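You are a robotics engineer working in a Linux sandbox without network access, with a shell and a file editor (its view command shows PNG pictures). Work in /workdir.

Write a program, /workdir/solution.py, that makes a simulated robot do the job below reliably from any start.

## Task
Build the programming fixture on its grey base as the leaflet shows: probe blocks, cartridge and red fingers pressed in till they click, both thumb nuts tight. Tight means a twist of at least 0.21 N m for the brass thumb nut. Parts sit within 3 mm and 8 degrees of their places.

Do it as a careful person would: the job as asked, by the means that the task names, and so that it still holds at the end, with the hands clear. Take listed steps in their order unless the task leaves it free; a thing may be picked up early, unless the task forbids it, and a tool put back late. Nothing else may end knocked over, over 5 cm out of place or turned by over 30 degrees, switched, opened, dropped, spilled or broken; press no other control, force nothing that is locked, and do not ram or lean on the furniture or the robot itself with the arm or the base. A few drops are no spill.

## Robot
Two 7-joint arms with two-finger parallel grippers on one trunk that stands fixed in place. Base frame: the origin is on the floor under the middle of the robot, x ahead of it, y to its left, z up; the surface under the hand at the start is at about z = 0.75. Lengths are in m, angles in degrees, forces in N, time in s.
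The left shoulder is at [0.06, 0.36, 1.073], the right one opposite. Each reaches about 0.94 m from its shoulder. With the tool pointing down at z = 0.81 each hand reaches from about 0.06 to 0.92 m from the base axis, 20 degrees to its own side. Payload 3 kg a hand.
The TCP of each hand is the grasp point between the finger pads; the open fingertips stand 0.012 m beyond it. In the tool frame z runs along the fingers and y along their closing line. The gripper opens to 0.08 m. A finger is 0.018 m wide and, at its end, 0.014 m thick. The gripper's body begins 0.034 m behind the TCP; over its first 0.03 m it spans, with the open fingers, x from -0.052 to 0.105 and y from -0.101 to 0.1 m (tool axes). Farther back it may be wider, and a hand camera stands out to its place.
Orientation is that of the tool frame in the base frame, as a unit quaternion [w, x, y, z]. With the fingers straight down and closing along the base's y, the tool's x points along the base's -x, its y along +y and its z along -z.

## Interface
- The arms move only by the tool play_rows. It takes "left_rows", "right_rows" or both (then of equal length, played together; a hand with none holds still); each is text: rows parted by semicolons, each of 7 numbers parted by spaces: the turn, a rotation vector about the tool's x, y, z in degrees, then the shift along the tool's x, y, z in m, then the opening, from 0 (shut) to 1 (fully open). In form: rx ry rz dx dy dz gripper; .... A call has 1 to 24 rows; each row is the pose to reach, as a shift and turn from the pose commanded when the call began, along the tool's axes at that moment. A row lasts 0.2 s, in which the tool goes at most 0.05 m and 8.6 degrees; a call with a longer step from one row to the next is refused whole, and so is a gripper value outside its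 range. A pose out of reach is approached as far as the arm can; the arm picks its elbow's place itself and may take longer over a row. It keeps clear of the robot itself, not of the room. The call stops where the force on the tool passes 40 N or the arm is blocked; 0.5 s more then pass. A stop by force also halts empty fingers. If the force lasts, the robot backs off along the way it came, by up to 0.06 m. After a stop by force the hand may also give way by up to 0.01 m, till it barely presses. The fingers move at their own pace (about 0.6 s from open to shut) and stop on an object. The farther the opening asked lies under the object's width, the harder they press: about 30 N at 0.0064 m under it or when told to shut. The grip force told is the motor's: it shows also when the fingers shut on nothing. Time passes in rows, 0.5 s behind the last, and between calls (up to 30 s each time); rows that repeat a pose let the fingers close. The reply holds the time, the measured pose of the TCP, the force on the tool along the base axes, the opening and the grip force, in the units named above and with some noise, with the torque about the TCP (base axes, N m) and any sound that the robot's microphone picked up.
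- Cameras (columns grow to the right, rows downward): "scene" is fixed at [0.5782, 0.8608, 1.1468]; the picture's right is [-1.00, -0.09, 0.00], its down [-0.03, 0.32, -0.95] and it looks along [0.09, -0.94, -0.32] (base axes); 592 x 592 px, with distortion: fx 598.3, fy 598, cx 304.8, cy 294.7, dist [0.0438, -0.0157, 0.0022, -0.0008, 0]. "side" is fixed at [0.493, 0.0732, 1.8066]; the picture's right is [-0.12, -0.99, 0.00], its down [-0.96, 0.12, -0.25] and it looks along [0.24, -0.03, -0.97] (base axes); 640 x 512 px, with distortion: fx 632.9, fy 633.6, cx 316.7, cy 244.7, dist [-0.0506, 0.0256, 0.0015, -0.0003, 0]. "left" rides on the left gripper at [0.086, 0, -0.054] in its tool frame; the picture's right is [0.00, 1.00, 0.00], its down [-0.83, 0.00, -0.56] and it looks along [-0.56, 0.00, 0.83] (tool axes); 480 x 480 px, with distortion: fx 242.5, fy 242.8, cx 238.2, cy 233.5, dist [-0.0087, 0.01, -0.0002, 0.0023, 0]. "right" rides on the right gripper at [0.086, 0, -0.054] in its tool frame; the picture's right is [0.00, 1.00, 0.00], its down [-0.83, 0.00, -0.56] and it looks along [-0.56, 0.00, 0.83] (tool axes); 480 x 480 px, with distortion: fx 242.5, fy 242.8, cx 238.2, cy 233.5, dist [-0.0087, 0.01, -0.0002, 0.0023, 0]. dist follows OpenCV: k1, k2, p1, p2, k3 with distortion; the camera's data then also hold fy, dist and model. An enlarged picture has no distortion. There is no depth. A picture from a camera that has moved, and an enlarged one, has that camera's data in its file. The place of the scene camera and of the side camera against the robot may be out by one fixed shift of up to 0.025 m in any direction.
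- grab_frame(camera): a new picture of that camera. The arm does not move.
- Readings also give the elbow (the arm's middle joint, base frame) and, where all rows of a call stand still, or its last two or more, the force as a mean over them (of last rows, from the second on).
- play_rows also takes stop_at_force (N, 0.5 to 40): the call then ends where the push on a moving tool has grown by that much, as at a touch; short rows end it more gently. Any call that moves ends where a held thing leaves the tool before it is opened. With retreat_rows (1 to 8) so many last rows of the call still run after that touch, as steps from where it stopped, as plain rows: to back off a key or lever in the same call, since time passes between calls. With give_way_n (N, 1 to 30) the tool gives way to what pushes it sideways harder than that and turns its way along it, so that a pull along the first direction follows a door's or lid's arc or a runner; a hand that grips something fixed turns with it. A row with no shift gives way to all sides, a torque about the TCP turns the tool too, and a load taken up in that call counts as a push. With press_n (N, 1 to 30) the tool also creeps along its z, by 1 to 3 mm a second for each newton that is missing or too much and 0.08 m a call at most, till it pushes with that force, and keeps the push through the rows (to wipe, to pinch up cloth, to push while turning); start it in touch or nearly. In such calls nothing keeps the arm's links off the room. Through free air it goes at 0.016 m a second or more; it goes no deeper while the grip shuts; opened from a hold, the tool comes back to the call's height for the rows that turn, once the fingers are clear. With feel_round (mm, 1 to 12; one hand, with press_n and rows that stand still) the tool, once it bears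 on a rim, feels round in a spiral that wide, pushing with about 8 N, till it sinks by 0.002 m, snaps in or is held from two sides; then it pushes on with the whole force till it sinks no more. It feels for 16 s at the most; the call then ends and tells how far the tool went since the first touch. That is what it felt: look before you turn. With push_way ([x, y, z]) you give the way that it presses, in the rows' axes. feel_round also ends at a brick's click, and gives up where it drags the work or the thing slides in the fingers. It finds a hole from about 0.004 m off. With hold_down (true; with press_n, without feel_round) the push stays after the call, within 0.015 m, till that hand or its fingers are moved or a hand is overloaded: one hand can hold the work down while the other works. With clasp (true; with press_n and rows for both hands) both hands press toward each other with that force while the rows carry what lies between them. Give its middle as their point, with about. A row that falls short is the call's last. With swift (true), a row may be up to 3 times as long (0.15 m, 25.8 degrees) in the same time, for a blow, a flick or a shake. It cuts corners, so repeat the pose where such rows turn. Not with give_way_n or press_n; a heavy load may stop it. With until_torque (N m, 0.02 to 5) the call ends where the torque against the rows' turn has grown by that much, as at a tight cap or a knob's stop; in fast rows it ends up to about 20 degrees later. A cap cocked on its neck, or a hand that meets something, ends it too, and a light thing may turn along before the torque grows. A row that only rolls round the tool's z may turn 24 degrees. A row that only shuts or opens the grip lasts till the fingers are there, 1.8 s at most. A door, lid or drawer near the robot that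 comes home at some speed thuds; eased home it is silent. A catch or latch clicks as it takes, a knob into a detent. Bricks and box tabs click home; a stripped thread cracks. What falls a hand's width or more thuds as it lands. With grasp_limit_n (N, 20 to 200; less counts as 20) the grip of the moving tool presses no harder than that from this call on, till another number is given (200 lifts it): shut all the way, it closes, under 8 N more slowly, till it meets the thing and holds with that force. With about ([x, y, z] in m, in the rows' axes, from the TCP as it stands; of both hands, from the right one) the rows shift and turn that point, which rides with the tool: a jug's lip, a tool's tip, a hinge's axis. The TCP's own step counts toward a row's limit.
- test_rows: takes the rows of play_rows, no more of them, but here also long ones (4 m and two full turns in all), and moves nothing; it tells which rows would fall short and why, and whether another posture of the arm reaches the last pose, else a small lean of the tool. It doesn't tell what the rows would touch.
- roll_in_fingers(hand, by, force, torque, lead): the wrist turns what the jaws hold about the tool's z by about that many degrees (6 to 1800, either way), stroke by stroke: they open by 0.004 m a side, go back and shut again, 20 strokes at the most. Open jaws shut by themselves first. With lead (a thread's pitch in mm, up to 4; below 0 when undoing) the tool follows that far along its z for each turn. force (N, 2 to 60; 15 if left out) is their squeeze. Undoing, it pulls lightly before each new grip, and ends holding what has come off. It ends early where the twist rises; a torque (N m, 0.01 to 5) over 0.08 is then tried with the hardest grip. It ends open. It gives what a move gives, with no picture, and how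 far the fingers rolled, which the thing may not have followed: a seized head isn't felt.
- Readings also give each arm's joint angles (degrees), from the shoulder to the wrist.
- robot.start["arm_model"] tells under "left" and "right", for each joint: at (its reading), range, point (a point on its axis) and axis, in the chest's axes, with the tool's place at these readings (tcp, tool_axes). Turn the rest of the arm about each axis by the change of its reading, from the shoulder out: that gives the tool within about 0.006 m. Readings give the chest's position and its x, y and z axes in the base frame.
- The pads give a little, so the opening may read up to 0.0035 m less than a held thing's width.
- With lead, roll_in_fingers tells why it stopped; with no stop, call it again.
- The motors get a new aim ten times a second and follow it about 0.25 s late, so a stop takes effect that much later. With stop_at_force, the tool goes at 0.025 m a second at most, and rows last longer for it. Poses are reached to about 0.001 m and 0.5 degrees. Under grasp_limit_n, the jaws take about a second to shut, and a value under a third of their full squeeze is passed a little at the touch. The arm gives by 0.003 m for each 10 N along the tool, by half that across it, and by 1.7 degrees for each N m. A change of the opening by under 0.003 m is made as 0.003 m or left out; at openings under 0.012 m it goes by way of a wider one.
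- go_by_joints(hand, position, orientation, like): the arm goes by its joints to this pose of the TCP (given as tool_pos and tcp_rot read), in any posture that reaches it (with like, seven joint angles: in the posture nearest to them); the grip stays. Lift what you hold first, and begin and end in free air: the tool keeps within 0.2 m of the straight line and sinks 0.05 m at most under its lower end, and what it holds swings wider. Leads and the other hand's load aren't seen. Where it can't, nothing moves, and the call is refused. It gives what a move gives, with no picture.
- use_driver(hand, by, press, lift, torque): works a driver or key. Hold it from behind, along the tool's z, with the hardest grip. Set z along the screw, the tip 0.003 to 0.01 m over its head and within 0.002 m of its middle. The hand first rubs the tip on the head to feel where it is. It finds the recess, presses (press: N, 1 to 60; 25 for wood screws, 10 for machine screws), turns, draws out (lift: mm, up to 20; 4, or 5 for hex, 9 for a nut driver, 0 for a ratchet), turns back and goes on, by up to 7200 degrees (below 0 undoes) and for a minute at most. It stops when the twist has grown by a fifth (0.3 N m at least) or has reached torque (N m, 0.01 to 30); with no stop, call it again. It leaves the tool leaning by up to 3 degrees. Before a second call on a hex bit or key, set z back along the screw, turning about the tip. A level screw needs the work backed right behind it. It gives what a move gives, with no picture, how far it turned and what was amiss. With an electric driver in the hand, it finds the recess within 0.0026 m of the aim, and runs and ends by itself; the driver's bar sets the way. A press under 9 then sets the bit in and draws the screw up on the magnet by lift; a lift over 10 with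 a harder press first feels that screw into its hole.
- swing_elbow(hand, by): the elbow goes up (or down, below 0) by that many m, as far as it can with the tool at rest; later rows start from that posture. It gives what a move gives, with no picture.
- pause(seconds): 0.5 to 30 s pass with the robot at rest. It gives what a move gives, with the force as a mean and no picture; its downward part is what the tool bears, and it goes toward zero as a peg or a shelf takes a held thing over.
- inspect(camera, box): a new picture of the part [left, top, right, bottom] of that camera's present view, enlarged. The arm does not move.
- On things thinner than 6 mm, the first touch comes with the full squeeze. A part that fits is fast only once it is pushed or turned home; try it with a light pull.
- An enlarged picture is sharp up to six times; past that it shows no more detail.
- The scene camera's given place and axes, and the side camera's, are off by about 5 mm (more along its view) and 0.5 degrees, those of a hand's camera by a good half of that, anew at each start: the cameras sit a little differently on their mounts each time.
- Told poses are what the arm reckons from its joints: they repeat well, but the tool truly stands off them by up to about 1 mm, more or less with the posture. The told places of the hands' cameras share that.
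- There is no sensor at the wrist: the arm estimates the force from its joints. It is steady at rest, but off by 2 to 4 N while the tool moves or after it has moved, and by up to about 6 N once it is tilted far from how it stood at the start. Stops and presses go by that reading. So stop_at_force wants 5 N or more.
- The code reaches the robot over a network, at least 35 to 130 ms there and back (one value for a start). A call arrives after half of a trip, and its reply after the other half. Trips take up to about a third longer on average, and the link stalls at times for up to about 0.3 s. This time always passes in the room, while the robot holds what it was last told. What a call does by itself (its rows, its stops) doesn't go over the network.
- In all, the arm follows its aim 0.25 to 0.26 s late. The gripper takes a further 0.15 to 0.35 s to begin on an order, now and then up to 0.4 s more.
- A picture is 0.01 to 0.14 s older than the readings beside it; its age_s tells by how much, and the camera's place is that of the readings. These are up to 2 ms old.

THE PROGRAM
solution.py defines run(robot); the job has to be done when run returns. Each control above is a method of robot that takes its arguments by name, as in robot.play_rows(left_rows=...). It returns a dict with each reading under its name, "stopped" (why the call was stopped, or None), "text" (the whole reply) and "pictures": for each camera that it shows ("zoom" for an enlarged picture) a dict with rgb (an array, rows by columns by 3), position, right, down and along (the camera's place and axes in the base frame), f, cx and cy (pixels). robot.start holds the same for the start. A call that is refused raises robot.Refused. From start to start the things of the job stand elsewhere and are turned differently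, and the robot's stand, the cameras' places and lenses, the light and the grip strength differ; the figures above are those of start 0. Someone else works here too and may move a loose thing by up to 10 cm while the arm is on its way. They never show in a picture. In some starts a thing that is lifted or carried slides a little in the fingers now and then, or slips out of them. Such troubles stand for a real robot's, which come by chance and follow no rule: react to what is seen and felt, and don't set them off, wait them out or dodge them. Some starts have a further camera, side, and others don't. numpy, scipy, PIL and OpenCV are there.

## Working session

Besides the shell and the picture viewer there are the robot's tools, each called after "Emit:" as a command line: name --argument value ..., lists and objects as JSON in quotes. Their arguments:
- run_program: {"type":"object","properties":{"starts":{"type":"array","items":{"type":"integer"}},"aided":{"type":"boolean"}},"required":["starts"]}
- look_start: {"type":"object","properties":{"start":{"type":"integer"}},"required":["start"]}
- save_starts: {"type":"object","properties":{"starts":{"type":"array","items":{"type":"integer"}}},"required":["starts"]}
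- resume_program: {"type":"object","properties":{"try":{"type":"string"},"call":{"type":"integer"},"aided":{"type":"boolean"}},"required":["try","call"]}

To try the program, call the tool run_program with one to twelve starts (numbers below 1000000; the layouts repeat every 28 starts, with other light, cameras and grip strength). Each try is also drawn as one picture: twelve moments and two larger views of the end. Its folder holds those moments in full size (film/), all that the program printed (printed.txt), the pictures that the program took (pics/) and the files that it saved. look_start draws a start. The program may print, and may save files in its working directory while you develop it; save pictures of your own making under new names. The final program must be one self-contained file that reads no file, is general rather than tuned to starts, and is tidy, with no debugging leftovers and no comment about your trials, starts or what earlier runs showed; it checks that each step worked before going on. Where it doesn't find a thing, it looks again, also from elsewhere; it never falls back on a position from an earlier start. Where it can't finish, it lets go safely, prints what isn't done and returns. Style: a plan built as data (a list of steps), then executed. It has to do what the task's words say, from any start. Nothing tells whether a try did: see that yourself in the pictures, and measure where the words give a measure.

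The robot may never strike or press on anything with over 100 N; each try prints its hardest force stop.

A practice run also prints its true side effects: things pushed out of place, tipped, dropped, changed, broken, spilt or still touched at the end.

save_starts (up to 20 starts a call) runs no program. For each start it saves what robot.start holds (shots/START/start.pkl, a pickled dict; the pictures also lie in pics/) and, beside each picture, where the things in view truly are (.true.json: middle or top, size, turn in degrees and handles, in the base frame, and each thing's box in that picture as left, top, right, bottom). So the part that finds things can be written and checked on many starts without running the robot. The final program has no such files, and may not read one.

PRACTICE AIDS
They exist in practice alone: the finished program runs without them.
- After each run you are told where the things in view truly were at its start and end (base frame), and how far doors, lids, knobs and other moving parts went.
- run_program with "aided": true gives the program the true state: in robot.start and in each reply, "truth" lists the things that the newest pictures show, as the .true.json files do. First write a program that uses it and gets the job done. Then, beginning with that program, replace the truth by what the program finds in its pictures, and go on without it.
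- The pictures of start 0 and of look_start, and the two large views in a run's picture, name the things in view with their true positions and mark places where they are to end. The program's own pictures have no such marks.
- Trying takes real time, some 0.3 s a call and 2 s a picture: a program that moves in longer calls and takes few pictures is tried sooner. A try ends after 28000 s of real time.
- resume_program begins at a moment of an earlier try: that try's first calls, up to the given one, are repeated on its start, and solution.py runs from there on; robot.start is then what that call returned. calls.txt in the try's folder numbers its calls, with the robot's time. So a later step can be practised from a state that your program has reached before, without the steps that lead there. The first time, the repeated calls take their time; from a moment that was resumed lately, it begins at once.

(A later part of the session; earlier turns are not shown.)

```bash
cd /workdir; cat src/a_geometry.py src/b_parts.py
```

```text
"""Builds the programming fixture shown on the leaflet, with two arms and their hand cameras.

The gold contacts on the base locate it and calibrate both cameras. Each part is then found by
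its colour, measured by fitting its outline, taken with a grip that is within reach and clear
of its neighbours, measured again in the fingers, put home and checked. Lengths are in m,
angles in degrees, and poses are 4 x 4 matrices in the robot's base frame.
"""
import functools
import itertools
from dataclasses import dataclass

import cv2
import numpy as np
from scipy import ndimage
from scipy.optimize import least_squares
from scipy.spatial import ConvexHull
from scipy.spatial.transform import Rotation

MM = 0.001
UP = np.array([0.0, 0.0, 1.0])


class Trouble(Exception):
    """A step did not go as it should."""


# ---------------------------------------------------------------- geometry

def pose(position=(0, 0, 0), axes=None):
    result = np.eye(4)
    result[:3, 3] = position
    if axes is not None:
        result[:3, :3] = axes
    return result


def turn(x=0.0, y=0.0, z=0.0):
    return Rotation.from_rotvec([x, y, z], degrees=True).as_matrix()


def rotvec(axes):
    return Rotation.from_matrix(axes).as_rotvec(degrees=True)


def inverse(frame):
    return pose(-frame[:3, :3].T @ frame[:3, 3], frame[:3, :3].T)


def apply(frame, points):
    return np.asarray(points) @ frame[:3, :3].T + frame[:3, 3]


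def turned_about(point, axes):
    return pose(point - axes @ point, axes)


def raised(frame, height):
    return pose(height * UP) @ frame


def yaw_of(frame):
    return np.degrees(np.arctan2(-frame[0, 1], frame[1, 1]))


def tilt_of(frame):
    return np.degrees(np.arccos(np.clip(frame[2, 2], -1, 1)))


def wrap(angle, period=360.0):
    return (angle + period / 2) % period - period / 2


def norm(vectors):
    return np.linalg.norm(vectors, axis=-1)


def tool_axes(yaw, lean=0.0):
    """Fingers down and the camera facing along yaw; a lean swings the fingertips that way too."""
    return turn(z=yaw) @ turn(y=180 - lean)


def subdivide(starts, ends, counts):
    """Points spread evenly over line segments, and the segment that each lies on."""
    index = np.repeat(np.arange(len(counts)), counts)
    share = (np.arange(len(index)) - (np.cumsum(counts) - counts)[index] + 0.5) / counts[index]
    return starts[index] + share[:, None] * (ends - starts)[index], index


class Solid:
    """A convex body, given by its corners in mm."""

    def __init__(self, corners):
        self.corners = np.array(corners, float) * MM
        self.planes = np.unique(ConvexHull(self.corners).equations.round(6), axis=0)

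    def distance(self, points):
        return (points @ self.planes[:, :3].T + self.planes[:, 3]).max(axis=-1)

    def hides(self, eye, points, grow):
        """Which points the body, grown by a margin, covers for an eye."""
        height = self.planes[:, :3] @ eye + self.planes[:, 3] - grow
        rate = (points - eye) @ self.planes[:, :3].T + 1e-12
        crossing = -height / rate
        enters = np.where(rate < 0, crossing, 0).max(axis=1).clip(min=0)
        leaves = np.where(rate > 0, crossing, 1).min(axis=1).clip(max=1)
        return enters < leaves

    def surface(self, spacing):
        """A cloud of points on the body's surface."""
        low, high = self.corners.min(axis=0), self.corners.max(axis=0)
        ticks = [np.linspace(a, b, int((b - a) / spacing) + 2) for a, b in zip(low, high)]
        grid = np.stack(np.meshgrid(*ticks), axis=-1).reshape(-1, 3)
        heights = grid @ self.planes[:, :3].T + self.planes[:, 3]
        depth = heights.max(axis=1)
        points = grid - depth[:, None] * self.planes[heights.argmax(axis=1), :3]
        return points[(abs(depth) < spacing / 2) & (self.distance(points) < 0.3 * MM)]


def ring(radius, z, x=0.0, y=0.0):
    angles = np.linspace(0, 2 * np.pi, 36, endpoint=False)
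    return np.c_[x + radius * np.cos(angles), y + radius * np.sin(angles), np.full(36, z)]


def oblong(length, width, z, x=0.0, y=0.0):
    return np.array([(x + a * length / 2, y + b * width / 2, z)
                     for a, b in ((-1, -1), (1, -1), (1, 1), (-1, 1))])


def box(xs, ys, zs, rounding=0.0):
    corners = np.array(list(itertools.product(xs, ys, zs)), float)
    inward = np.sign(corners.mean(axis=0) - corners) * rounding
    ways = [np.array(way) / norm(way) for way in itertools.product((0, 1), repeat=3) if any(way)]
    return Solid(np.unique(np.vstack([corners + inward * (1 - way) for way in ways]), axis=0))


def lathe(*profile, x=0.0, y=0.0):
    return Solid(np.vstack([ring(radius, z, x, y) for radius, z in profile]))


class Shape:
    """Convex solids, the outlines (in mm) on their flat faces, and trimmings that are only in the way."""

    def __init__(self, solids, outlines=(), trimmings=()):
        self.solids, self.bulk = solids, [*solids, *trimmings]
        self.outlines = [np.array(outline, float) * MM for outline in outlines]
        self.corners = np.vstack([solid.corners for solid in solids])
        low, high = self.corners.min(axis=0), self.corners.max(axis=0)
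        self.middle, self.size = (low + high) / 2, high - low
        self.facings = [np.sign(outline[0] - self.middle) * (np.ptp(outline, axis=0) == 0) for outline in self.outlines]
        self.cloud = np.vstack([solid.surface(np.clip(np.ptp(solid.corners[:, 0]) / 8, 3 * MM, 7 * MM))
                                for solid in self.bulk])


# ---------------------------------------------------------------- the parts and the plan

@dataclass(eq=False)
class Kind:
    """A kind of thing. Its frame lies under its middle, with x along its length. Sizes in mm."""
    name: str
    shape: Shape
    colour: tuple = None     # ranges of hue, saturation and brightness against the table's
    count: int = 1
    period: float = 0        # the turn after which it looks the same; 0 for round things
    widths: tuple = ()       # between the fingers: across it and, if that is possible, along it
    offsets: tuple = (0,)    # where along it the fingers may take it
    fingertips: float = 0    # how high on it the fingertips stay
    shank: float = 0         # how much of it hangs in a hole


def sleeve_shape(height):
    return Shape([lathe((9, 0), (9, height))], [ring(9, height), ring(4.5, height)])


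POSTS = (-82, 82)
STATIONS = (-32, 32)
PIN_HOLES = ((-23, 20), (41, 20), (-41, -20), (23, -20))
RAIL_HEIGHT = 16 * MM
RACK_HOLES = (-100, -60, -20, 20, 60, 100)
STRIPS = ((-32, 0, 3.154), (32, 0, 3.154), (0, 48, 3.839))
CONTACTS = MM * np.array([(x + (k - 3.5) * pitch, y, 30.2) for x, y, pitch in STRIPS for k in range(8)])
BLUE = ((200, 235), (0.4, 1), (0.35, 2))

BASE = Kind("grey base", Shape(
    [box((-105, 105), (-70, 70), (0, 30), 2)]
    + [lathe((4, 30), (4, 97), (3, 98.3), x=x) for x in POSTS],
    [ring(3, 98.3, x) for x in POSTS],
    [box((x - 22, x + 22), (-15, 15), (30, 35)) for x in STATIONS] + [box((-26, 26), (36, 60), (30, 35))]),
    ((-60, 300), (0, 0.3), (0.05, 0.7)), period=180)
TRAY = Kind("blue tray", Shape([box((-110, 110), (-142, 142), (0, 4))]), BLUE, period=180)
RACK = Kind("blue rack", Shape(
    [box((-122, 122), (-22, 22), (3, 30)), box((-122, 122), (-35, 35), (0, 3))], [oblong(244, 44, 30)]),
    BLUE, period=180)
BLOCK = Kind("probe block", Shape([box((-18, 18), (-11, 11), (0, 16), 1.4)], [], [box((-6, 6), (-1, 1), (16, 24))]),
             ((15, 33), (0.4, 1), (0.25, 1.4)), 2, 180, (22, 36), fingertips=7)
CARTRIDGE = Kind("cartridge", Shape(
    [box((-22, 22), (-8, 8), (0, 30), 1.4)], [oblong(35.4, 15.1, y, y=15)[:, [0, 2, 1]] for y in (-8.1, 8.1)]),
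    ((100, 155), (0.25, 1), (0.2, 2)), 1, 180, (16, 44), fingertips=17)
WHITE_SLEEVE = Kind("white sleeve", sleeve_shape(14), None, 2, 0, (18,), fingertips=3.5)
BLACK_SLEEVE = Kind("black sleeve", sleeve_shape(24), ((-60, 300), (0, 1), (0, 0.33)), 2, 0, (18,), fingertips=11)
PLATE = Kind("nest plate", Shape(
    [box((-96, 96), (-28, 28), (0, 6), 0.15)],
    [oblong(191.7, 55.8, 6)] + [ring(4.75, 6, x) for x in POSTS] + [oblong(38.2, 24.2, 6, x) for x in STATIONS]
    + [ring(2.76, 6, x, y) for x, y in PIN_HOLES]),
    ((25, 75), (0.1, 0.35), (0.85, 2)), 1, 180, (56,), (-42, -38, 0, 38, 42), fingertips=-5)
BAR = Kind("pressure bar", Shape(
    [box((-96, 96), (-15, 15), (0, 8))],
    [oblong(192, 30, 8)] + [ring(4.7, 8, x) for x in POSTS] + [ring(4.27, 8, x) for x in STATIONS]),
    ((18, 38), (0.5, 1), (0.5, 2)), 1, 180, (30,), (-30, -15, 0, 15, 30), fingertips=-4)
PIN = Kind("locating pin", Shape(
    [lathe((4.5, 8), (4.5, 16.3), (3, 20)), lathe((1.7, 0), (2.5, 1), (2.5, 8))], [ring(3, 20)]),
    None, 4, 0, (9,), fingertips=9.3, shank=8)
NUT = Kind("thumb nut", Shape(
    [lathe((13.5, 5), (13.5, 15)), lathe((7, 0), (7, 5))], [ring(13.5, 15), ring(4.3, 15)]),
    ((35, 58), (0.3, 1), (0.25, 2)), 2, 0, (28,), fingertips=3.5)
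FINGER = Kind("red finger", Shape(
    [lathe((7.1, 25), (8, 25.9), (8, 36.1), (7.1, 37)), lathe((1.5, 0), (4, 6), (4, 25))]),
    ((-20, 12), (0.45, 1), (0.25, 2)), 2, 0, (16,), fingertips=26.5, shank=25)
KINDS = (BASE, RACK, TRAY, PLATE, BAR, BLOCK, CARTRIDGE, NUT, FINGER, BLACK_SLEEVE, WHITE_SLEEVE, PIN)


@dataclass(eq=False)
class Step:
    """One part to fit. Sizes in mm."""
    kind: Kind
    onto: Kind
    place: tuple     # in the frame of what it goes onto
    rims: tuple      # the heights over its place at which it passes an edge that may catch it
    finish: str      # press, slide (down a post), seat or screw

    @property
    def end(self):
        """The height to which the part is lowered. A sleeve is let go before the post meets the palm."""
        return {"press": 0.7, "seat": 0, "drop": 3, "screw": 7, "slide": self.rims[0] - self.kind.fingertips - 37}[self.finish]


PLAN = (
    [Step(BLOCK, BASE, (x, 0, 30), (6,), "press") for x in STATIONS]
    + [Step(CARTRIDGE, BASE, (0, 48, 30), (6,), "press")]
    + [Step(WHITE_SLEEVE, BASE, (x, 0, 30), (68.3, 51), "slide") for x in POSTS]
    + [Step(PLATE, BASE, (0, 0, 44), (54.3, 37, 2), "seat")]
    + [Step(PIN, PLATE, (x, y, -2), (8,), "drop") for x, y in PIN_HOLES]
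    + [Step(BLACK_SLEEVE, BASE, (x, 0, 50), (48.3, 31), "slide") for x in POSTS]
    + [Step(BAR, BASE, (0, 0, 74), (24.3, 7), "seat")]
    + [Step(NUT, BASE, (x, 0, 82), (16.3,), "screw") for x in POSTS]
    + [Step(FINGER, BAR, (x, 0, -17), (25,), "press") for x in STATIONS]
)


@dataclass(eq=False)
class Thing:
    kind: Kind
    frame: np.ndarray
    step: Step = None    # the step that fitted it

    @property
    def middle(self):
        return apply(self.frame, self.kind.shape.middle)

    def covers(self, point):
        """Whether a point lies over or under the thing's main body."""
        return (abs(apply(inverse(self.frame), point)) < self.kind.shape.solids[0].corners.max(axis=0))[:2].all()
```

```bash
cd /workdir; cat src/g_job.py
```

```text
# ---------------------------------------------------------------- the job

LOOKOUTS = (("right", 0.68, -0.16, 1.0, 0, -5), ("left", 0.70, 0.32, 1.0, 0, -8), ("right", 0.60, -0.28, 0.96, 0, 5),
            ("left", 0.60, 0.10, 1.0, 0, 0), ("right", 0.72, -0.30, 0.96, 50, 0), ("left", 0.72, 0.38, 0.96, -50, 0))
STANCES = ((0, 70, 18, 0.13), (0, 20, 18, 0.13), (0, -30, 18, 0.13), (0, -80, 18, 0.13), (0, -130, 18, 0.13),
           (0, -50, 14, 0.2), (0, 0, 33, 0.17), (0, 0, 12, 0.11), (60, -70, 30, 0.16), (-60, 0, 30, 0.14),
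           (-60, -90, 30, 0.16), (0, -90, 45, 0.2), (0, -120, 30, 0.12), (0, -30, 12, 0.11))
NUDGES = [np.zeros(3)] + [turn(z=137.5 * k) @ ((0.35 + 0.08 * k) * MM, 0, 0) for k in range(1, 13)]
FIXED = (0.02,) * 6
IN_GRIP = (0.5, 5, 0.5, 2, 0.5, 2)
ATTEMPTS = 7
TORQUE = 0.3
PITCH = 1.25 * MM


class Job:
    def __init__(self, robot):
        self.robot = robot
        self.arms = {side: Arm(robot, side) for side in ("right", "left")}
        self.scene = Scene()
        self.busy = None

    # ---- moving about

    def park(self, arm):
        self.travel(arm, pose(arm.shoulder + (0.38, 0.10 * arm.outward, -0.07), tool_axes(0)))

    def use(self, arm):
        """Gives an arm the table to itself."""
        if self.busy not in (None, arm):
            self.park(self.busy)
        self.busy = arm
        return arm

    def travel(self, arm, goal):
        """Goes to a pose by a level way that passes over everything."""
        start = arm.tool
        if norm((goal - start)[:2, 3]) < 4 * MM and norm(rotvec(goal[:3, :3].T @ start[:3, :3])) < 4:
            return arm.move(goal, 0.015)
        cloud = self.scene.cloud(arm.load)
        line = np.linspace(start[:2, 3], goal[:2, 3], 20)
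        aside = norm(cloud[:, None, :2] - line).min(axis=1)
        hanging = [(fingers_at(FULL_OPENING)[0].corners, 0.06), (HAND_CORNERS, 0.13)]
        if arm.load:
            corners = apply(arm.held, arm.load.kind.shape.corners)
            hanging.append((corners, norm(corners).max() + 0.015))
        level = max(cloud[aside < radius, 2].max(initial=self.scene.table) - (corners @ end[2, :3]).min() + 0.012
                    for corners, radius in hanging for end in (start, goal))
        if start[2, 3] < level - 3 * MM:
            arm.move(raised(start, level - start[2, 3]), 0.02)
        arm.move(raised(goal, max(level - goal[2, 3], 0)))
        if goal[2, 3] < level:
            arm.move(goal, 0.015)

    # ---- looking

    def search(self, kinds):
        for side, x, y, z, yaw, lean in LOOKOUTS:
            if not self.scene.missing(kinds):
                return
            arm = self.use(self.arms[side])
            arm.grip = 1.0
            self.travel(arm, pose((x, y, z), tool_axes(yaw, lean)))
            self.scene.survey(arm, kinds)

    def calibrate(self, arm):
        """Finds the errors of the arm's camera and joints, and the base, from all round its contacts."""
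        contacts = apply(self.scene.all(BASE)[0].frame, np.vstack([CONTACTS, CONTACTS * (1, -1, 1)]))
        sightings = []
        for side, roll, lean, distance in STANCES:
            point = contacts.mean(axis=0)
            axes = tool_axes(arm.bearing(point) - side * arm.outward, lean)
            arm.move(pose(point - distance * axes[:, 2], axes @ turn(z=-roll * arm.outward)))
            arm.wait()
            view = arm.look_at(contacts, 0.013)
            pixels = contact_pixels(view, contacts[0, 2])
            if pixels is not None:
                sightings.append(Sighting(view, pixels, arm.told, arm.joints))
                contacts = view.on_plane(pixels, contacts[0])
        solution = sightings and solve_arm(arm, sightings, self.scene.table)
        if not solution:
            raise Trouble("the base's contacts are not to be seen clearly")
        arm.mount, arm.joint_errors, base = solution
        return base

    def prepare(self):
        for arm in self.arms.values():
            self.park(arm)
        self.search([BASE])
        if self.scene.missing([BASE]):
            raise Trouble("the grey base is not to be found")
        frames = [self.calibrate(self.use(arm)) for arm in self.arms.values()]
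        for arm, frame in zip(self.arms.values(), frames):
            arm.anchor = frames[0] @ inverse(frame)
            arm.wait()
        self.scene.all(BASE)[0].frame, self.scene.table = frames[0], frames[0][2, 3]
        self.search(KINDS)

    def seat(self, step):
        return self.scene.all(step.onto)[0].frame @ pose(np.array(step.place) * MM)

    def check_load(self, arm):
        """Makes sure that the part is still in the fingers, and notes where it has slid to."""
        thing, shape = arm.load, arm.load.kind.shape
        if arm.opening < min(thing.kind.widths) * MM - 5 * MM:
            arm.load = None
            self.scene.forget(thing)
            raise Trouble(f"the {thing.kind.name} slipped out of the fingers")
        thing.frame = arm.tool @ arm.held
        view = self.scene.look_at(arm, thing, 10 * MM)
        _, unmoved = fit([view], shape, thing.frame, FIXED, reaches=(3,))
        fits = [fit([view], shape, thing.frame, IN_GRIP, pivot=arm.tool, reaches=(14, 9, 6, 4, 3))]
        if fits[0][1] < 0.85:
            guesses = [arm.tool @ pose(axes=turn(y=pitch)) @ arm.held for pitch in range(-45, 46, 3)]
            guess = match(view, shape, guesses, 8 * MM, np.cross(arm.tool[:3, 1], UP))
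            fits.append(fit([view], shape, guess, IN_GRIP, pivot=arm.tool, reaches=(14, 9, 6, 4, 3)))
        frame, share = max(fits, key=lambda result: result[1])
        if share > max(unmoved + 0.15, 0.5) or not thing.kind.period and share > max(unmoved - 0.02, 0.9):
            thing.frame, arm.held = frame, inverse(arm.tool) @ frame

    # ---- taking and setting down

    def pick(self, thing, transfer):
        arm, kind = self.use(transfer.arm), thing.kind
        arm.grip = (transfer.width + SPARE) / FULL_OPENING
        over = kind.shape.size[2] - kind.fingertips * MM
        self.travel(arm, raised(thing.frame @ transfer.grasp, over + 0.035))
        views = []
        for height in (over + 4 * MM, 1 * MM, 0):
            arm.wait()
            views = self.scene.measure(arm, thing, 5 * MM if not views else 2 * MM, views)
            if not views:
                self.scene.forget(thing)
                raise Trouble(f"the {kind.name} is no longer where it was")
            if height:
                arm.move(raised(thing.frame @ transfer.grasp, height), 5 * MM, stop_at_force=9)
        arm.settle(thing.frame @ transfer.grasp, tolerance=0.45 * MM)
        arm.set_opening(0)
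        if abs(arm.opening - transfer.width + MM) > 3 * MM:
            arm.set_opening(arm.opening + SPARE)
            self.scene.forget(thing)
            raise Trouble(f"the fingers missed the {kind.name}")
        self.scene.measure(arm, thing, MM)
        arm.load, arm.held = thing, inverse(arm.tool) @ thing.frame
        arm.move(raised(arm.tool, (kind.shank + 8) * MM), 4 * MM)
        self.check_load(arm)

    def hover(self, arm, goal, height):
        """Carries the part to a height over its goal."""
        self.travel(arm, raised(goal, height) @ inverse(arm.held))
        arm.wait()
        self.check_load(arm)

    def lower(self, arm, goal, rims, end):
        """Lowers the part past each rim to a height (mm) over its goal; where it catches, tries beside."""
        half = arm.load.kind.shape.size[0] / 2 if arm.load.kind.period else 0
        ends = np.unique([(-half, 0, 0), (half, 0, 0)], axis=0)
        stages = MM * np.array([*np.add(rims, 2.5), end - 0.5])
        for top, bottom in zip(stages, stages[1:]):
            for nudge in NUDGES:
                aim = pose(nudge + top * UP) @ goal @ inverse(arm.held)
                if not reachable(arm, raised(aim, bottom - top), self.scene.cloud(arm.load), self.scene.table):
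                    raise Trouble(f"the {arm.load.kind.name} has turned too far in the fingers")
                arm.settle(aim, apply(arm.held, ends), 0.2 * MM + half / 600)
                arm.glide(raised(arm.tool, aim[2, 3] - arm.tool[2, 3] + bottom - top), 1.2 * MM, stop_at_force=7)
                self.check_load(arm)
                height = apply(arm.load.frame, ends)[:, 2].max() - goal[2, 3]
                print("   height", round(height / MM, 1), "of", round(bottom / MM, 1), "nudge", nudge / MM, "off", (arm.load.frame - goal)[:2, 3] / MM)
                if height < bottom + 2.2 * MM:
                    break
                arm.move(raised(arm.tool, 2 * MM))
            else:
                raise Trouble(f"the {arm.load.kind.name} does not go down into its place")

    def release(self, arm, frame):
        arm.set_opening(min(arm.opening, max(arm.load.kind.widths) * MM) + SPARE)
        arm.load.frame, arm.load = frame, None
        arm.move(raised(arm.tool, 0.045), 0.01)
        arm.wait()

    def set_down(self, arm, goal):
        rim = arm.load.kind.shank + 1
        self.hover(arm, goal, (rim + 12) * MM)
        self.lower(arm, goal, (rim,), 0)
        self.release(arm, goal)

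    # ---- fitting

    def aim(self, arm, step, goal):
        """The step's place as the arm sees it from close by, with the part turned as in the goal."""
        if step.onto is not BASE:
            holder = self.scene.all(step.onto)[0]
            shape, views = holder.kind.shape, []
            for height, margin in ((60, 0.06), (12, 0.03)):
                self.travel(arm, raised(goal, (step.rims[0] + height) * MM) @ inverse(arm.held))
                arm.wait()
                views.append(self.scene.look_at(arm, holder, margin, goal[:3, 3] + step.rims[0] * MM * UP))
                guess = match(views[0], shape, [holder.frame], 2 * MM)
                frame, share = fit(views, shape, guess, (0.003, 0.003, 1, 1, 1, 0.003), reaches=(14, 9, 6, 4, 3))
                if share < 0.5:
                    raise Trouble(f"the {holder.kind.name} is not in its place")
                holder.frame = frame
        seat = self.seat(step)
        spin = yaw_of(goal) - yaw_of(seat)
        return seat @ pose(axes=turn(z=spin - wrap(spin, step.kind.period) if step.kind.period else spin))

    def press(self, arm):
        """Presses the part in till it clicks. The push leans toward the shoulder, since the arm gives outward."""
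        for force in (27, 30, 30):
            way = turn(z=arm.bearing(arm.tool[:3, 3])) @ (-0.27, 0, -0.96)
            arm.play([np.eye(4)] * 10, press_n=force, push_way=(way @ arm.tool[:3, :3]).tolist())
            if arm.clicked:
                return
            arm.set_opening(arm.opening + SPARE)
            arm.set_opening(0)
        raise Trouble(f"the {arm.load.kind.name} does not click in")

    def screw(self, arm, goal):
        """Runs the nut down its post, stroke by stroke, till three short strokes have met the full twist."""
        opening, lowest = arm.opening + SPARE + 2 * MM, goal[2, 3] + arm.held[2, 3]
        height, stops = arm.tool[2, 3], 0
        for _ in range(24):
            arm.set_opening(opening)
            start = pose((*goal[:2, 3], height), tool_axes(arm.bearing(goal[:3, 3]) - 40 * arm.outward + 120))
            arm.move(start)
            arm.settle(start, tolerance=0.5 * MM)
            arm.set_opening(0)
            angle = 60 if stops else 240
            sink = min(PITCH * angle / 360, height - lowest)
            rows = [pose((0, 0, share * sink), turn(z=share * angle)) for share in np.linspace(0, 1, 13)[1:]]
            stopped = arm.play(rows, until_torque=TORQUE if stops else TORQUE + 0.1)["stopped"]
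            height -= sink
            stops += "torque" in str(stopped) and height < lowest + MM
            if stops > 3:
                return True
        return False

    def confirm(self, arm, step, thing):
        """Looks whether the part sits in its place; if not, notes where it hangs or that it is lost."""
        goal, shape = thing.frame, thing.kind.shape
        view = self.scene.look_at(arm, thing, 6 * MM)
        thing.frame, share = fit([view], shape, match(view, shape, [goal], 2 * MM), (0.1, 0.1, 1, 1, 1, 0.3))
        miss = norm(apply(thing.frame, shape.corners) - apply(goal, shape.corners)).max()
        print("   confirm", round(share, 2), round(miss / MM, 2))
        if step.finish == "press":
            thing.frame = goal
            return
        if share > 0.45 and miss < 2.2 * MM:
            thing.frame = goal
            return
        heights = np.arange(0, step.rims[0] + 2, 2) * MM
        view = self.scene.look_at(arm, thing, 6 * MM, apply(goal, shape.corners) + heights[[0, -1], None, None] * UP)
        guess = match(view, shape, [raised(goal, height) for height in heights], 2 * MM)
        thing.frame, share = fit([view], shape, guess, (3, 3, 1, 1, 1, 3), reaches=(14, 9, 6, 4, 3))
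        if share < 0.5:
            self.scene.forget(thing)
        raise Trouble(f"the {thing.kind.name} does not sit in its place")

    def insert(self, arm, step, goal):
        thing, arm.clicked = arm.load, False
        goal = self.aim(arm, step, goal)
        self.hover(arm, goal, (step.rims[0] + 12) * MM)
        self.lower(arm, goal, step.rims, step.end)
        if step.finish == "press":
            self.press(arm)
        tight = step.finish != "screw" or self.screw(arm, goal)
        self.release(arm, goal)
        self.confirm(arm, step, thing)
        if not tight:
            raise Trouble(f"the {thing.kind.name} does not get tight")
        thing.step = step

    def route(self, step):
        """The loose part and the transfers, by way of the table if need be, that suit a step best."""
        scene, options = self.scene, []
        loose = [thing for thing in scene.all(step.kind) if not thing.step]
        if not loose:
            raise Trouble(f"no {step.kind.name} is to be found")
        base, seat = scene.all(BASE)[0], self.seat(step)
        last = dict(upright=step.finish == "screw", height=step.end * MM * (step.finish == "slide"))
        for thing in [thing for thing in loose if base.covers(thing.middle)] or loose:
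            cloud = scene.cloud(thing)
            options += [(thing, [best_transfer(arm, step.kind, thing.frame, seat, cloud, scene.table, **last)])
                        for arm in self.arms.values()]
            if not step.kind.shank and step.kind.shape.size.max() < 0.1:
                spots = [base.frame @ pose((x, y, 0)) for x in np.arange(-0.04, 0.11, 0.02) for y in (-0.13, -0.15, -0.17)]
                spot = max(spots, key=lambda spot: norm(cloud[:, :2] - spot[:2, 3]).min())
                for giver, taker in itertools.permutations(self.arms.values()):
                    options.append((thing, [
                        best_transfer(giver, step.kind, thing.frame, spot, cloud, scene.table),
                        best_transfer(taker, step.kind, spot, seat, cloud, scene.table, **last)]))
        thing, transfers = min(options, key=lambda option: sum(transfer.cost + 3 for transfer in option[1]))
        if any(np.isinf(transfer.cost) for transfer in transfers):
            raise Trouble(f"no hand can bring the {step.kind.name} to its place")
        return thing, transfers

    def put_back(self, arm, origin):
        """Returns a part that is still in the fingers to where it was taken from."""
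        try:
            arm.set_opening(0)
            self.check_load(arm)
            self.set_down(arm, origin)
        except Trouble as trouble:
            print(trouble)
            if arm.load:
                arm.glide(raised(arm.tool, -0.12), 3 * MM, stop_at_force=7)
                self.scene.forget(arm.load)
                self.release(arm, origin)

    def carry_out(self, step):
        for attempt in range(ATTEMPTS):
            try:
                self.search([step.kind])
                thing, (transfer, *later) = self.route(step)
                origin = thing.frame
                self.pick(thing, transfer)
                if not later:
                    return self.insert(transfer.arm, step, transfer.goal)
                self.set_down(transfer.arm, transfer.goal)
            except Trouble as trouble:
                print(trouble)
                if self.busy.load:
                    self.put_back(self.busy, origin)
        raise Trouble("gave up")


def run(robot):
    job = Job(robot)
    try:
        job.prepare()
        for step in PLAN:
            job.carry_out(step)
    except Trouble as trouble:
        print(trouble)
    job.park(job.busy)
```

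```bash
cd /workdir; cat src/c_view.py src/d_arm.py
```

```text
# ---------------------------------------------------------------- pictures

class View:
    """A hand camera's picture, with the camera's pose and the bodies that may hide things in it."""

    def __init__(self, picture, camera, blockers=()):
        self.rgb = np.asarray(picture["rgb"], np.float32)
        self.camera, self.blockers = camera, list(blockers)
        self.focal = np.array([picture["f"], picture.get("fy", picture["f"])])
        self.centre = np.array([picture["cx"], picture["cy"]])
        self.distortion = np.array(picture.get("dist", np.zeros(5)), float)
        self.size = np.array(self.rgb.shape[1::-1])
        self.tones = cv2.GaussianBlur(np.sqrt(self.rgb + 12) * 16, (0, 0), 1.0)

    def project(self, points):
        local = apply(inverse(self.camera), points)
        x, y = np.moveaxis(local[..., :2] / local[..., 2:].clip(min=0.005), -1, 0).clip(-3, 3)
        k1, k2, p1, p2, k3 = self.distortion
        r2 = x * x + y * y
        gain = 1 + r2 * (k1 + r2 * (k2 + r2 * k3))
        return self.centre + self.focal * np.stack([x * gain + 2 * p1 * x * y + p2 * (r2 + 2 * x * x),
                                                    y * gain + 2 * p2 * x * y + p1 * (r2 + 2 * y * y)], -1)

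    def rays(self, pixels):
        flat = cv2.undistortPoints(((np.reshape(pixels, (-1, 1, 2)) - self.centre) / self.focal),
                                   np.eye(3), self.distortion)[:, 0]
        return np.c_[flat, np.ones(len(flat))] @ self.camera[:3, :3].T

    def on_plane(self, pixels, point, normal=UP):
        rays, eye = self.rays(pixels), self.camera[:3, 3]
        return eye + rays * ((point - eye) @ normal / (rays @ normal))[:, None]

    def scale(self, point):
        """Pixels for each metre at a point."""
        return self.focal[0] / max(apply(inverse(self.camera), point)[2], 0.02)

    def shows(self, points):
        pixels = self.project(points)
        shown = ((pixels > 4) & (pixels < self.size - 5)).all(axis=1)
        for frame, solids, grow in self.blockers:
            back = inverse(frame)
            eye, local = apply(back, self.camera[:3, 3]), apply(back, points)
            nearer = local + (eye - local) * (5 * MM / norm(eye - local))[:, None]
            for solid in solids:
                shown &= ~solid.hides(eye, local, grow) & ~solid.hides(eye, nearer, 0.8 * MM)
        return shown

    def edges(self, shape, frame):
        """Points (in the shape's frame) on its visible edges, and their normals in the picture."""
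        eye = apply(inverse(frame), self.camera[:3, 3])
        loops = [(outline, None) for outline, facing in zip(shape.outlines, shape.facings)
                 if (eye - outline[0]) @ facing > 0.1 * norm(eye - outline[0])]
        for solid in shape.solids:
            pixels = self.project(apply(frame, solid.corners)).astype(np.float32)
            loops.append((solid.corners[cv2.convexHull(pixels, returnPoints=False)[:, 0]], solid))
        found = []
        for loop, owner in loops:
            pixels = self.project(apply(frame, loop))
            steps = np.roll(pixels, -1, axis=0) - pixels
            counts = np.diff(np.round(np.cumsum(np.r_[0, norm(steps)]) / 4)).astype(int)
            points, index = subdivide(loop, np.roll(loop, -1, axis=0), counts)
            normals = steps[index, ::-1] * [1, -1] / norm(steps[index])[:, None]
            seen = np.ones(len(points), bool)
            for solid in shape.solids:
                if solid is not owner:
                    seen &= ~solid.hides(eye, points, -0.05 * MM)
            found.append(np.c_[points, normals][seen])
        found = np.vstack(found)
        found = found[self.shows(apply(frame, found[:, :3]))]
        return found[:, :3], found[:, 3:]

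    def nearest_edges(self, pixels, normals, reach):
        """How far along each normal the picture has an edge; NaN where it has none."""
        offsets = np.arange(-reach - 2, reach + 3)
        line = pixels[:, None] + offsets[None, :, None] * normals[:, None]
        sideways = (normals[:, ::-1] * [1, -1])[:, None]
        profile = sum(sample(self.tones, line + shift * sideways) for shift in (-1.5, 0, 1.5)) / 3
        slope = norm(profile[:, 2:] - profile[:, :-2]) / 2
        before, here, after = slope[:, :-2], slope[:, 1:-1], slope[:, 2:]
        peaks = (here >= before) & (here > after) & (here > 1.6)
        merit = peaks * np.sqrt(here.clip(max=25)) * np.exp(-(offsets[2:-2] / reach) ** 2)
        best = np.arange(len(pixels)), merit.argmax(axis=1)
        bend = (2 * here - before - after)[best].clip(min=1e-6)
        return np.where(peaks.any(axis=1), best[1] - reach + (after - before)[best] / (2 * bend), np.nan)

    def grain(self, blur):
        """The direction of the edges at half size, as the cosine and sine of twice their angle."""
        small = cv2.pyrDown(self.tones)
        gx, gy = cv2.Sobel(small, -1, 1, 0) / 8, cv2.Sobel(small, -1, 0, 1) / 8
        xx, yy, xy = (gx * gx).sum(-1), (gy * gy).sum(-1), (gx * gy).sum(-1)
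        return cv2.GaussianBlur(np.dstack([xx - yy, 2 * xy]) / (xx + yy + 25)[..., None], (0, 0), blur)


def sample(image, pixels):
    pixels = np.asarray(pixels, np.float32)
    return cv2.remap(image, pixels[..., 0], pixels[..., 1], cv2.INTER_LINEAR, borderMode=cv2.BORDER_REPLICATE)


def triangulate(views, points):
    """The place nearest to the lines of sight through the points, drawn a little toward the points."""
    rays = [point - view.camera[:3, 3] for view, point in zip(views, points)]
    pulls = [1.002 * np.eye(3) - np.outer(ray, ray) / (ray @ ray) for ray in rays]
    return np.linalg.solve(sum(pulls), sum(pull @ point for pull, point in zip(pulls, points)))


def match(view, shape, guesses, radius, normal=UP):
    """The guess that matches the picture best once it is slid, within a radius, over a plane."""
    reach = int(np.clip(radius * view.scale(apply(guesses[0], shape.middle)) / 2, 2, 110))
    grain = np.pad(view.grain(0.8), ((reach, reach), (reach, reach), (0, 0)))
    best, best_score = guesses[0], -1.0
    for guess in guesses:
        points, normals = view.edges(shape, guess)
        if len(points) < 12:
            continue
        every = len(points) // 150 + 1
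        cells = np.round(view.project(apply(guess, points[::every])) / 2).astype(int)
        scores = np.zeros((2 * reach + 1, 2 * reach + 1), np.float32)
        for (u, v), (a, b) in zip(cells, normals[::every].astype(np.float32)):
            window = grain[v:v + 2 * reach + 1, u:u + 2 * reach + 1]
            scores += window[..., 0] * (a * a - b * b) + window[..., 1] * (2 * a * b)
        if scores.max() / len(cells) > best_score:
            best_score = scores.max() / len(cells)
            shift = 2 * (np.array(np.unravel_index(scores.argmax(), scores.shape))[::-1] - reach)
            anchor = apply(guess, points.mean(axis=0))
            best = pose(view.on_plane(view.project(anchor) + shift, anchor, normal)[0] - anchor) @ guess
    return best


def fit(views, shape, guess, freedom, prior=None, pivot=None, reaches=(9, 6, 4, 3, 3)):
    """Fits a shape's edges to pictures. Returns its pose and the share of its edges that agree.

    The freedom tells how far (three turns in degrees, three shifts in mm) the pose may be from
    the prior one, about and along the axes of the pivot.
    """
    prior = guess if prior is None else prior
    pivot = pose(apply(prior, shape.middle)) if pivot is None else pivot
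    rest = inverse(pivot) @ prior

    def posed(change):
        return pivot @ pose(change[3:] * MM, turn(*change[:3])) @ rest

    start = inverse(pivot) @ guess @ inverse(rest)
    change, share = np.r_[rotvec(start[:3, :3]), start[:3, 3] / MM], 0.0
    stiffness = np.diag(1 / np.square(freedom))
    tolerance = np.clip(0.2 * MM * views[-1].scale(pivot[:3, 3]), 1.5, 2.2)
    for reach in reaches:
        frames = [posed(change + 0.01 * axis) for axis in np.eye(7, 6, -1)]
        slopes, gaps = [np.zeros((0, 6))], [np.zeros(0)]
        for view in views:
            points, normals = view.edges(shape, frames[0])
            if len(points):
                pixels = view.project(np.array([apply(frame, points) for frame in frames]))
                slopes.append(((pixels[1:] - pixels[0]) * normals).sum(axis=2).T / 0.01)
                gaps.append(view.nearest_edges(pixels[0], normals, reach))
        slopes, gaps = np.vstack(slopes), np.concatenate(gaps)
        seen = np.isfinite(gaps)
        if seen.sum() < 12:
            return posed(change), 0.0
        slopes, gaps, step = slopes[seen], gaps[seen], np.zeros(6)
        for _ in range(6):
            weighted = slopes.T / (1 + ((gaps - slopes @ step) / (reach / 4)) ** 2) ** 2 / 4
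            step = np.linalg.solve(weighted @ slopes + stiffness, weighted @ gaps - stiffness @ change)
        change, share = change + step, (abs(gaps - slopes @ step) < tolerance).sum() / len(seen)
    return posed(change), share


# ---------------------------------------------------------------- an arm

FULL_OPENING = 0.08
TOLD_MOUNT = pose((0.0862, 0, -0.054), turn(y=-34.23) @ turn(z=90))
HAND = [
    Solid([(a * x, b * y, z) for x, y, z in ((19, 93, -34), (22, 101, -42), (30, 102, -100))
           for a in (-1, 1) for b in (-1, 1)]),
    box((-52, -26), (-18, 18), (-85, -43)),
    Solid([(x, y, z) for x, z in ((75, -60), (96, -45), (112, -68), (91, -83)) for y in (-15, 15)]),
    Solid([(x, y, z) for x, z in ((28, -86), (80, -64), (86, -76), (33, -98)) for y in (-8, 8)]),
    box((-48, 48), (-48, 48), (-210, -100)),
]
HAND_CORNERS = np.vstack([solid.corners for solid in HAND])


@functools.cache
def fingers_at(opening):
    solids = []
    for side in (-1, 1):
        inner = side * opening / MM / 2
        solids.append(box((-9, 9), (inner, inner + side * 14), (-6, 12)))
        solids.append(Solid([(a * x, inner + side * y, z) for a in (-1, 1) for x, y, z in (
            (9, 8, -6), (9, 15, -6), (11, 27, -24), (11, 27, -34), (11, 12, -34))]))
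    return solids


def camera_axes(picture):
    return Rotation.from_matrix(np.c_[picture["right"], picture["down"], picture["along"]]).as_matrix()


def displacement(hinges, angles):
    """How a chain's end moves when it turns about its hinges, each a point and an axis."""
    return functools.reduce(np.matmul, [turned_about(point, turn(*axis * angle))
                                        for (point, axis), angle in zip(hinges, angles)], np.eye(4))


class Arm:
    def __init__(self, robot, side):
        self.robot, self.side = robot, side
        self.outward = 1 if side == "left" else -1
        start = robot.start
        chest = pose(start["chest position"], np.transpose(start["chest axes"]))
        self.shoulder = apply(chest, (0.06, 0.36 * self.outward, 0))
        model = start["arm_model"][side]
        self.hinges = list(zip(apply(chest, model["point"]), np.array(model["axis"]) @ chest[:3, :3].T))
        self.first_joints = np.array(model["at"])
        self.joint_errors = np.zeros(7)
        self.anchor = np.eye(4)         # makes this arm agree with the other on where the base is
        self.mount = TOLD_MOUNT
        self.load = self.held = None    # the thing in the fingers, and its pose in the tool frame
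        self.clicked = False
        self.read(start)
        self.grip = min(self.opening / FULL_OPENING, 1.0)

    def corrected(self, told, joints, errors):
        """Where the tool truly is if the joints' readings have these errors."""
        angles = joints - self.first_joints
        return displacement(self.hinges, angles + errors) @ inverse(displacement(self.hinges, angles)) @ told

    def locate(self, position, axes):
        self.told = pose(position, axes)
        self.tool = self.anchor @ self.corrected(self.told, self.joints, self.joint_errors)

    def read(self, reply):
        self.joints = np.array(reply[f"{self.side}_joint angles"])
        w, *vector = reply[f"{self.side}_tcp_rot"]
        self.locate(reply[f"{self.side}_tool_pos"], Rotation.from_quat([*vector, w]).as_matrix())
        self.opening = reply[f"{self.side}_opening"]
        self.force = np.array(reply[f"{self.side}_force"])
        self.clicked |= "snap" in reply["text"] or "click" in reply["text"]
        return reply

    def wait(self):
        self.read(self.robot.pause(seconds=0.5))

    def bearing(self, position):
        return np.degrees(np.arctan2(*(position - self.shoulder)[1::-1]))

    def split(self, tool):
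        """A tool pose's swing from upright, and its yaw within the wrist's range."""
        axis = np.cross(-UP, tool[:3, 2])
        swing = axis * np.degrees(np.arctan2(norm(axis), -tool[2, 2])) / max(norm(axis), 1e-9)
        centre = self.bearing(tool[:3, 3]) - 40 * self.outward
        return swing, centre + wrap(yaw_of(turn(*swing).T @ tool[:3, :3]) - centre)

    def slack(self, tool):
        """How much farther the arm could stretch at a pose; below 0 where it cannot take it."""
        along = tool[:3, 2]
        span = tool[:3, 3] - 0.207 * along - self.shoulder
        across = span - (span @ along) * along
        twist = np.degrees(np.arctan2(-across @ tool[:3, 1], -across @ tool[:3, 0]))
        if abs(wrap(twist + 40 * self.outward)) > 145:
            return -1.0
        return 0.7194 - np.hypot(norm(across) - 0.088, span @ along)

    def play(self, rows, **options):
        text = ";".join(" ".join(f"{value:.5f}" for value in (*rotvec(row[:3, :3]), *row[:3, 3], self.grip))
                        for row in rows)
        return self.read(self.robot.play_rows(**{f"{self.side}_rows": text}, **options))

    def glide(self, goal, stride=0.035, **options):
        """Goes straight to a pose. Returns why it stopped early, if it did."""
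        origin = self.tool
        (swing0, yaw0), (swing1, yaw1) = self.split(origin), self.split(goal)
        start, end = np.r_[origin[:3, 3], swing0, yaw0], np.r_[goal[:3, 3], swing1, yaw1]
        count = int(max(norm(end[:3] - start[:3]) / stride, (abs(yaw1 - yaw0) + norm(swing1 - swing0)) / 8)) + 1
        path = [pose(way[:3], turn(*way[3:6]) @ tool_axes(way[6])) for way in np.linspace(start, end, count + 1)]
        for first in range(1, count + 1, 20):
            back = inverse(path[first - 1])
            stopped = self.play([back @ frame for frame in path[first:first + 20]], **options)["stopped"]
            if stopped:
                return stopped
        return None

    def move(self, goal, stride=0.035, **options):
        stopped = self.glide(goal, stride, **options)
        if stopped:
            raise Trouble(f"the {self.side} arm stopped: {stopped}")

    def settle(self, goal, points=((0, 0, 0),), tolerance=0.3 * MM):
        """Nudges the tool, against the joints' friction, till points that ride with it are in place."""
        for attempt in range(10):
            errors = apply(goal, points) - apply(self.tool, points)
            twist = rotvec(goal[:3, :3] @ self.tool[:3, :3].T)
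            if norm(errors * [1, 1, 0.5]).max() < tolerance * (1 + attempt / 8) and norm(twist) < 0.6:
                return
            gain = 0.9 if norm(errors).max() > 1.5 * MM else 0.55
            if len(points) == 1 and norm(twist) < 0.45:
                twist = np.zeros(3)
            swing = turned_about(apply(self.tool, points).mean(axis=0), turn(*gain * twist))
            if self.glide(pose(gain * errors.mean(axis=0)) @ swing @ self.tool, stop_at_force=12):
                return

    def set_opening(self, opening, **options):
        self.grip = min(opening / FULL_OPENING, 1.0)
        return self.play([np.eye(4)] * 3, **options)

    def view(self, picture):
        self.locate(self.told[:3, 3], camera_axes(picture) @ TOLD_MOUNT[:3, :3].T)
        return View(picture, self.tool @ self.mount, [(self.tool, fingers_at(self.opening) + HAND[:1], 0.4 * MM)])

    def look(self):
        return self.view(self.robot.grab_frame(camera=self.side)["pictures"][self.side])

    def look_at(self, points, margin):
        """An enlarged view of the points, with a margin round them."""
        lens = View(self.robot.start["pictures"][self.side], self.tool @ self.mount)
        pixels = lens.project(np.reshape(points, (-1, 3))).clip(0, lens.size)
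        low, high = pixels.min(axis=0), pixels.max(axis=0)
        half = (high - low).max() / 2 + margin * lens.scale(np.reshape(points, (-1, 3)).mean(axis=0))
        half = int(np.clip(half, 40, lens.size.min() / 2 - 4))
        u, v = ((low + high) / 2).clip(half, lens.size - half).astype(int).tolist()
        reply = self.robot.inspect(camera=self.side, box=[u - half, v - half, u + half, v + half])
        return self.view(reply["pictures"]["zoom"])
```

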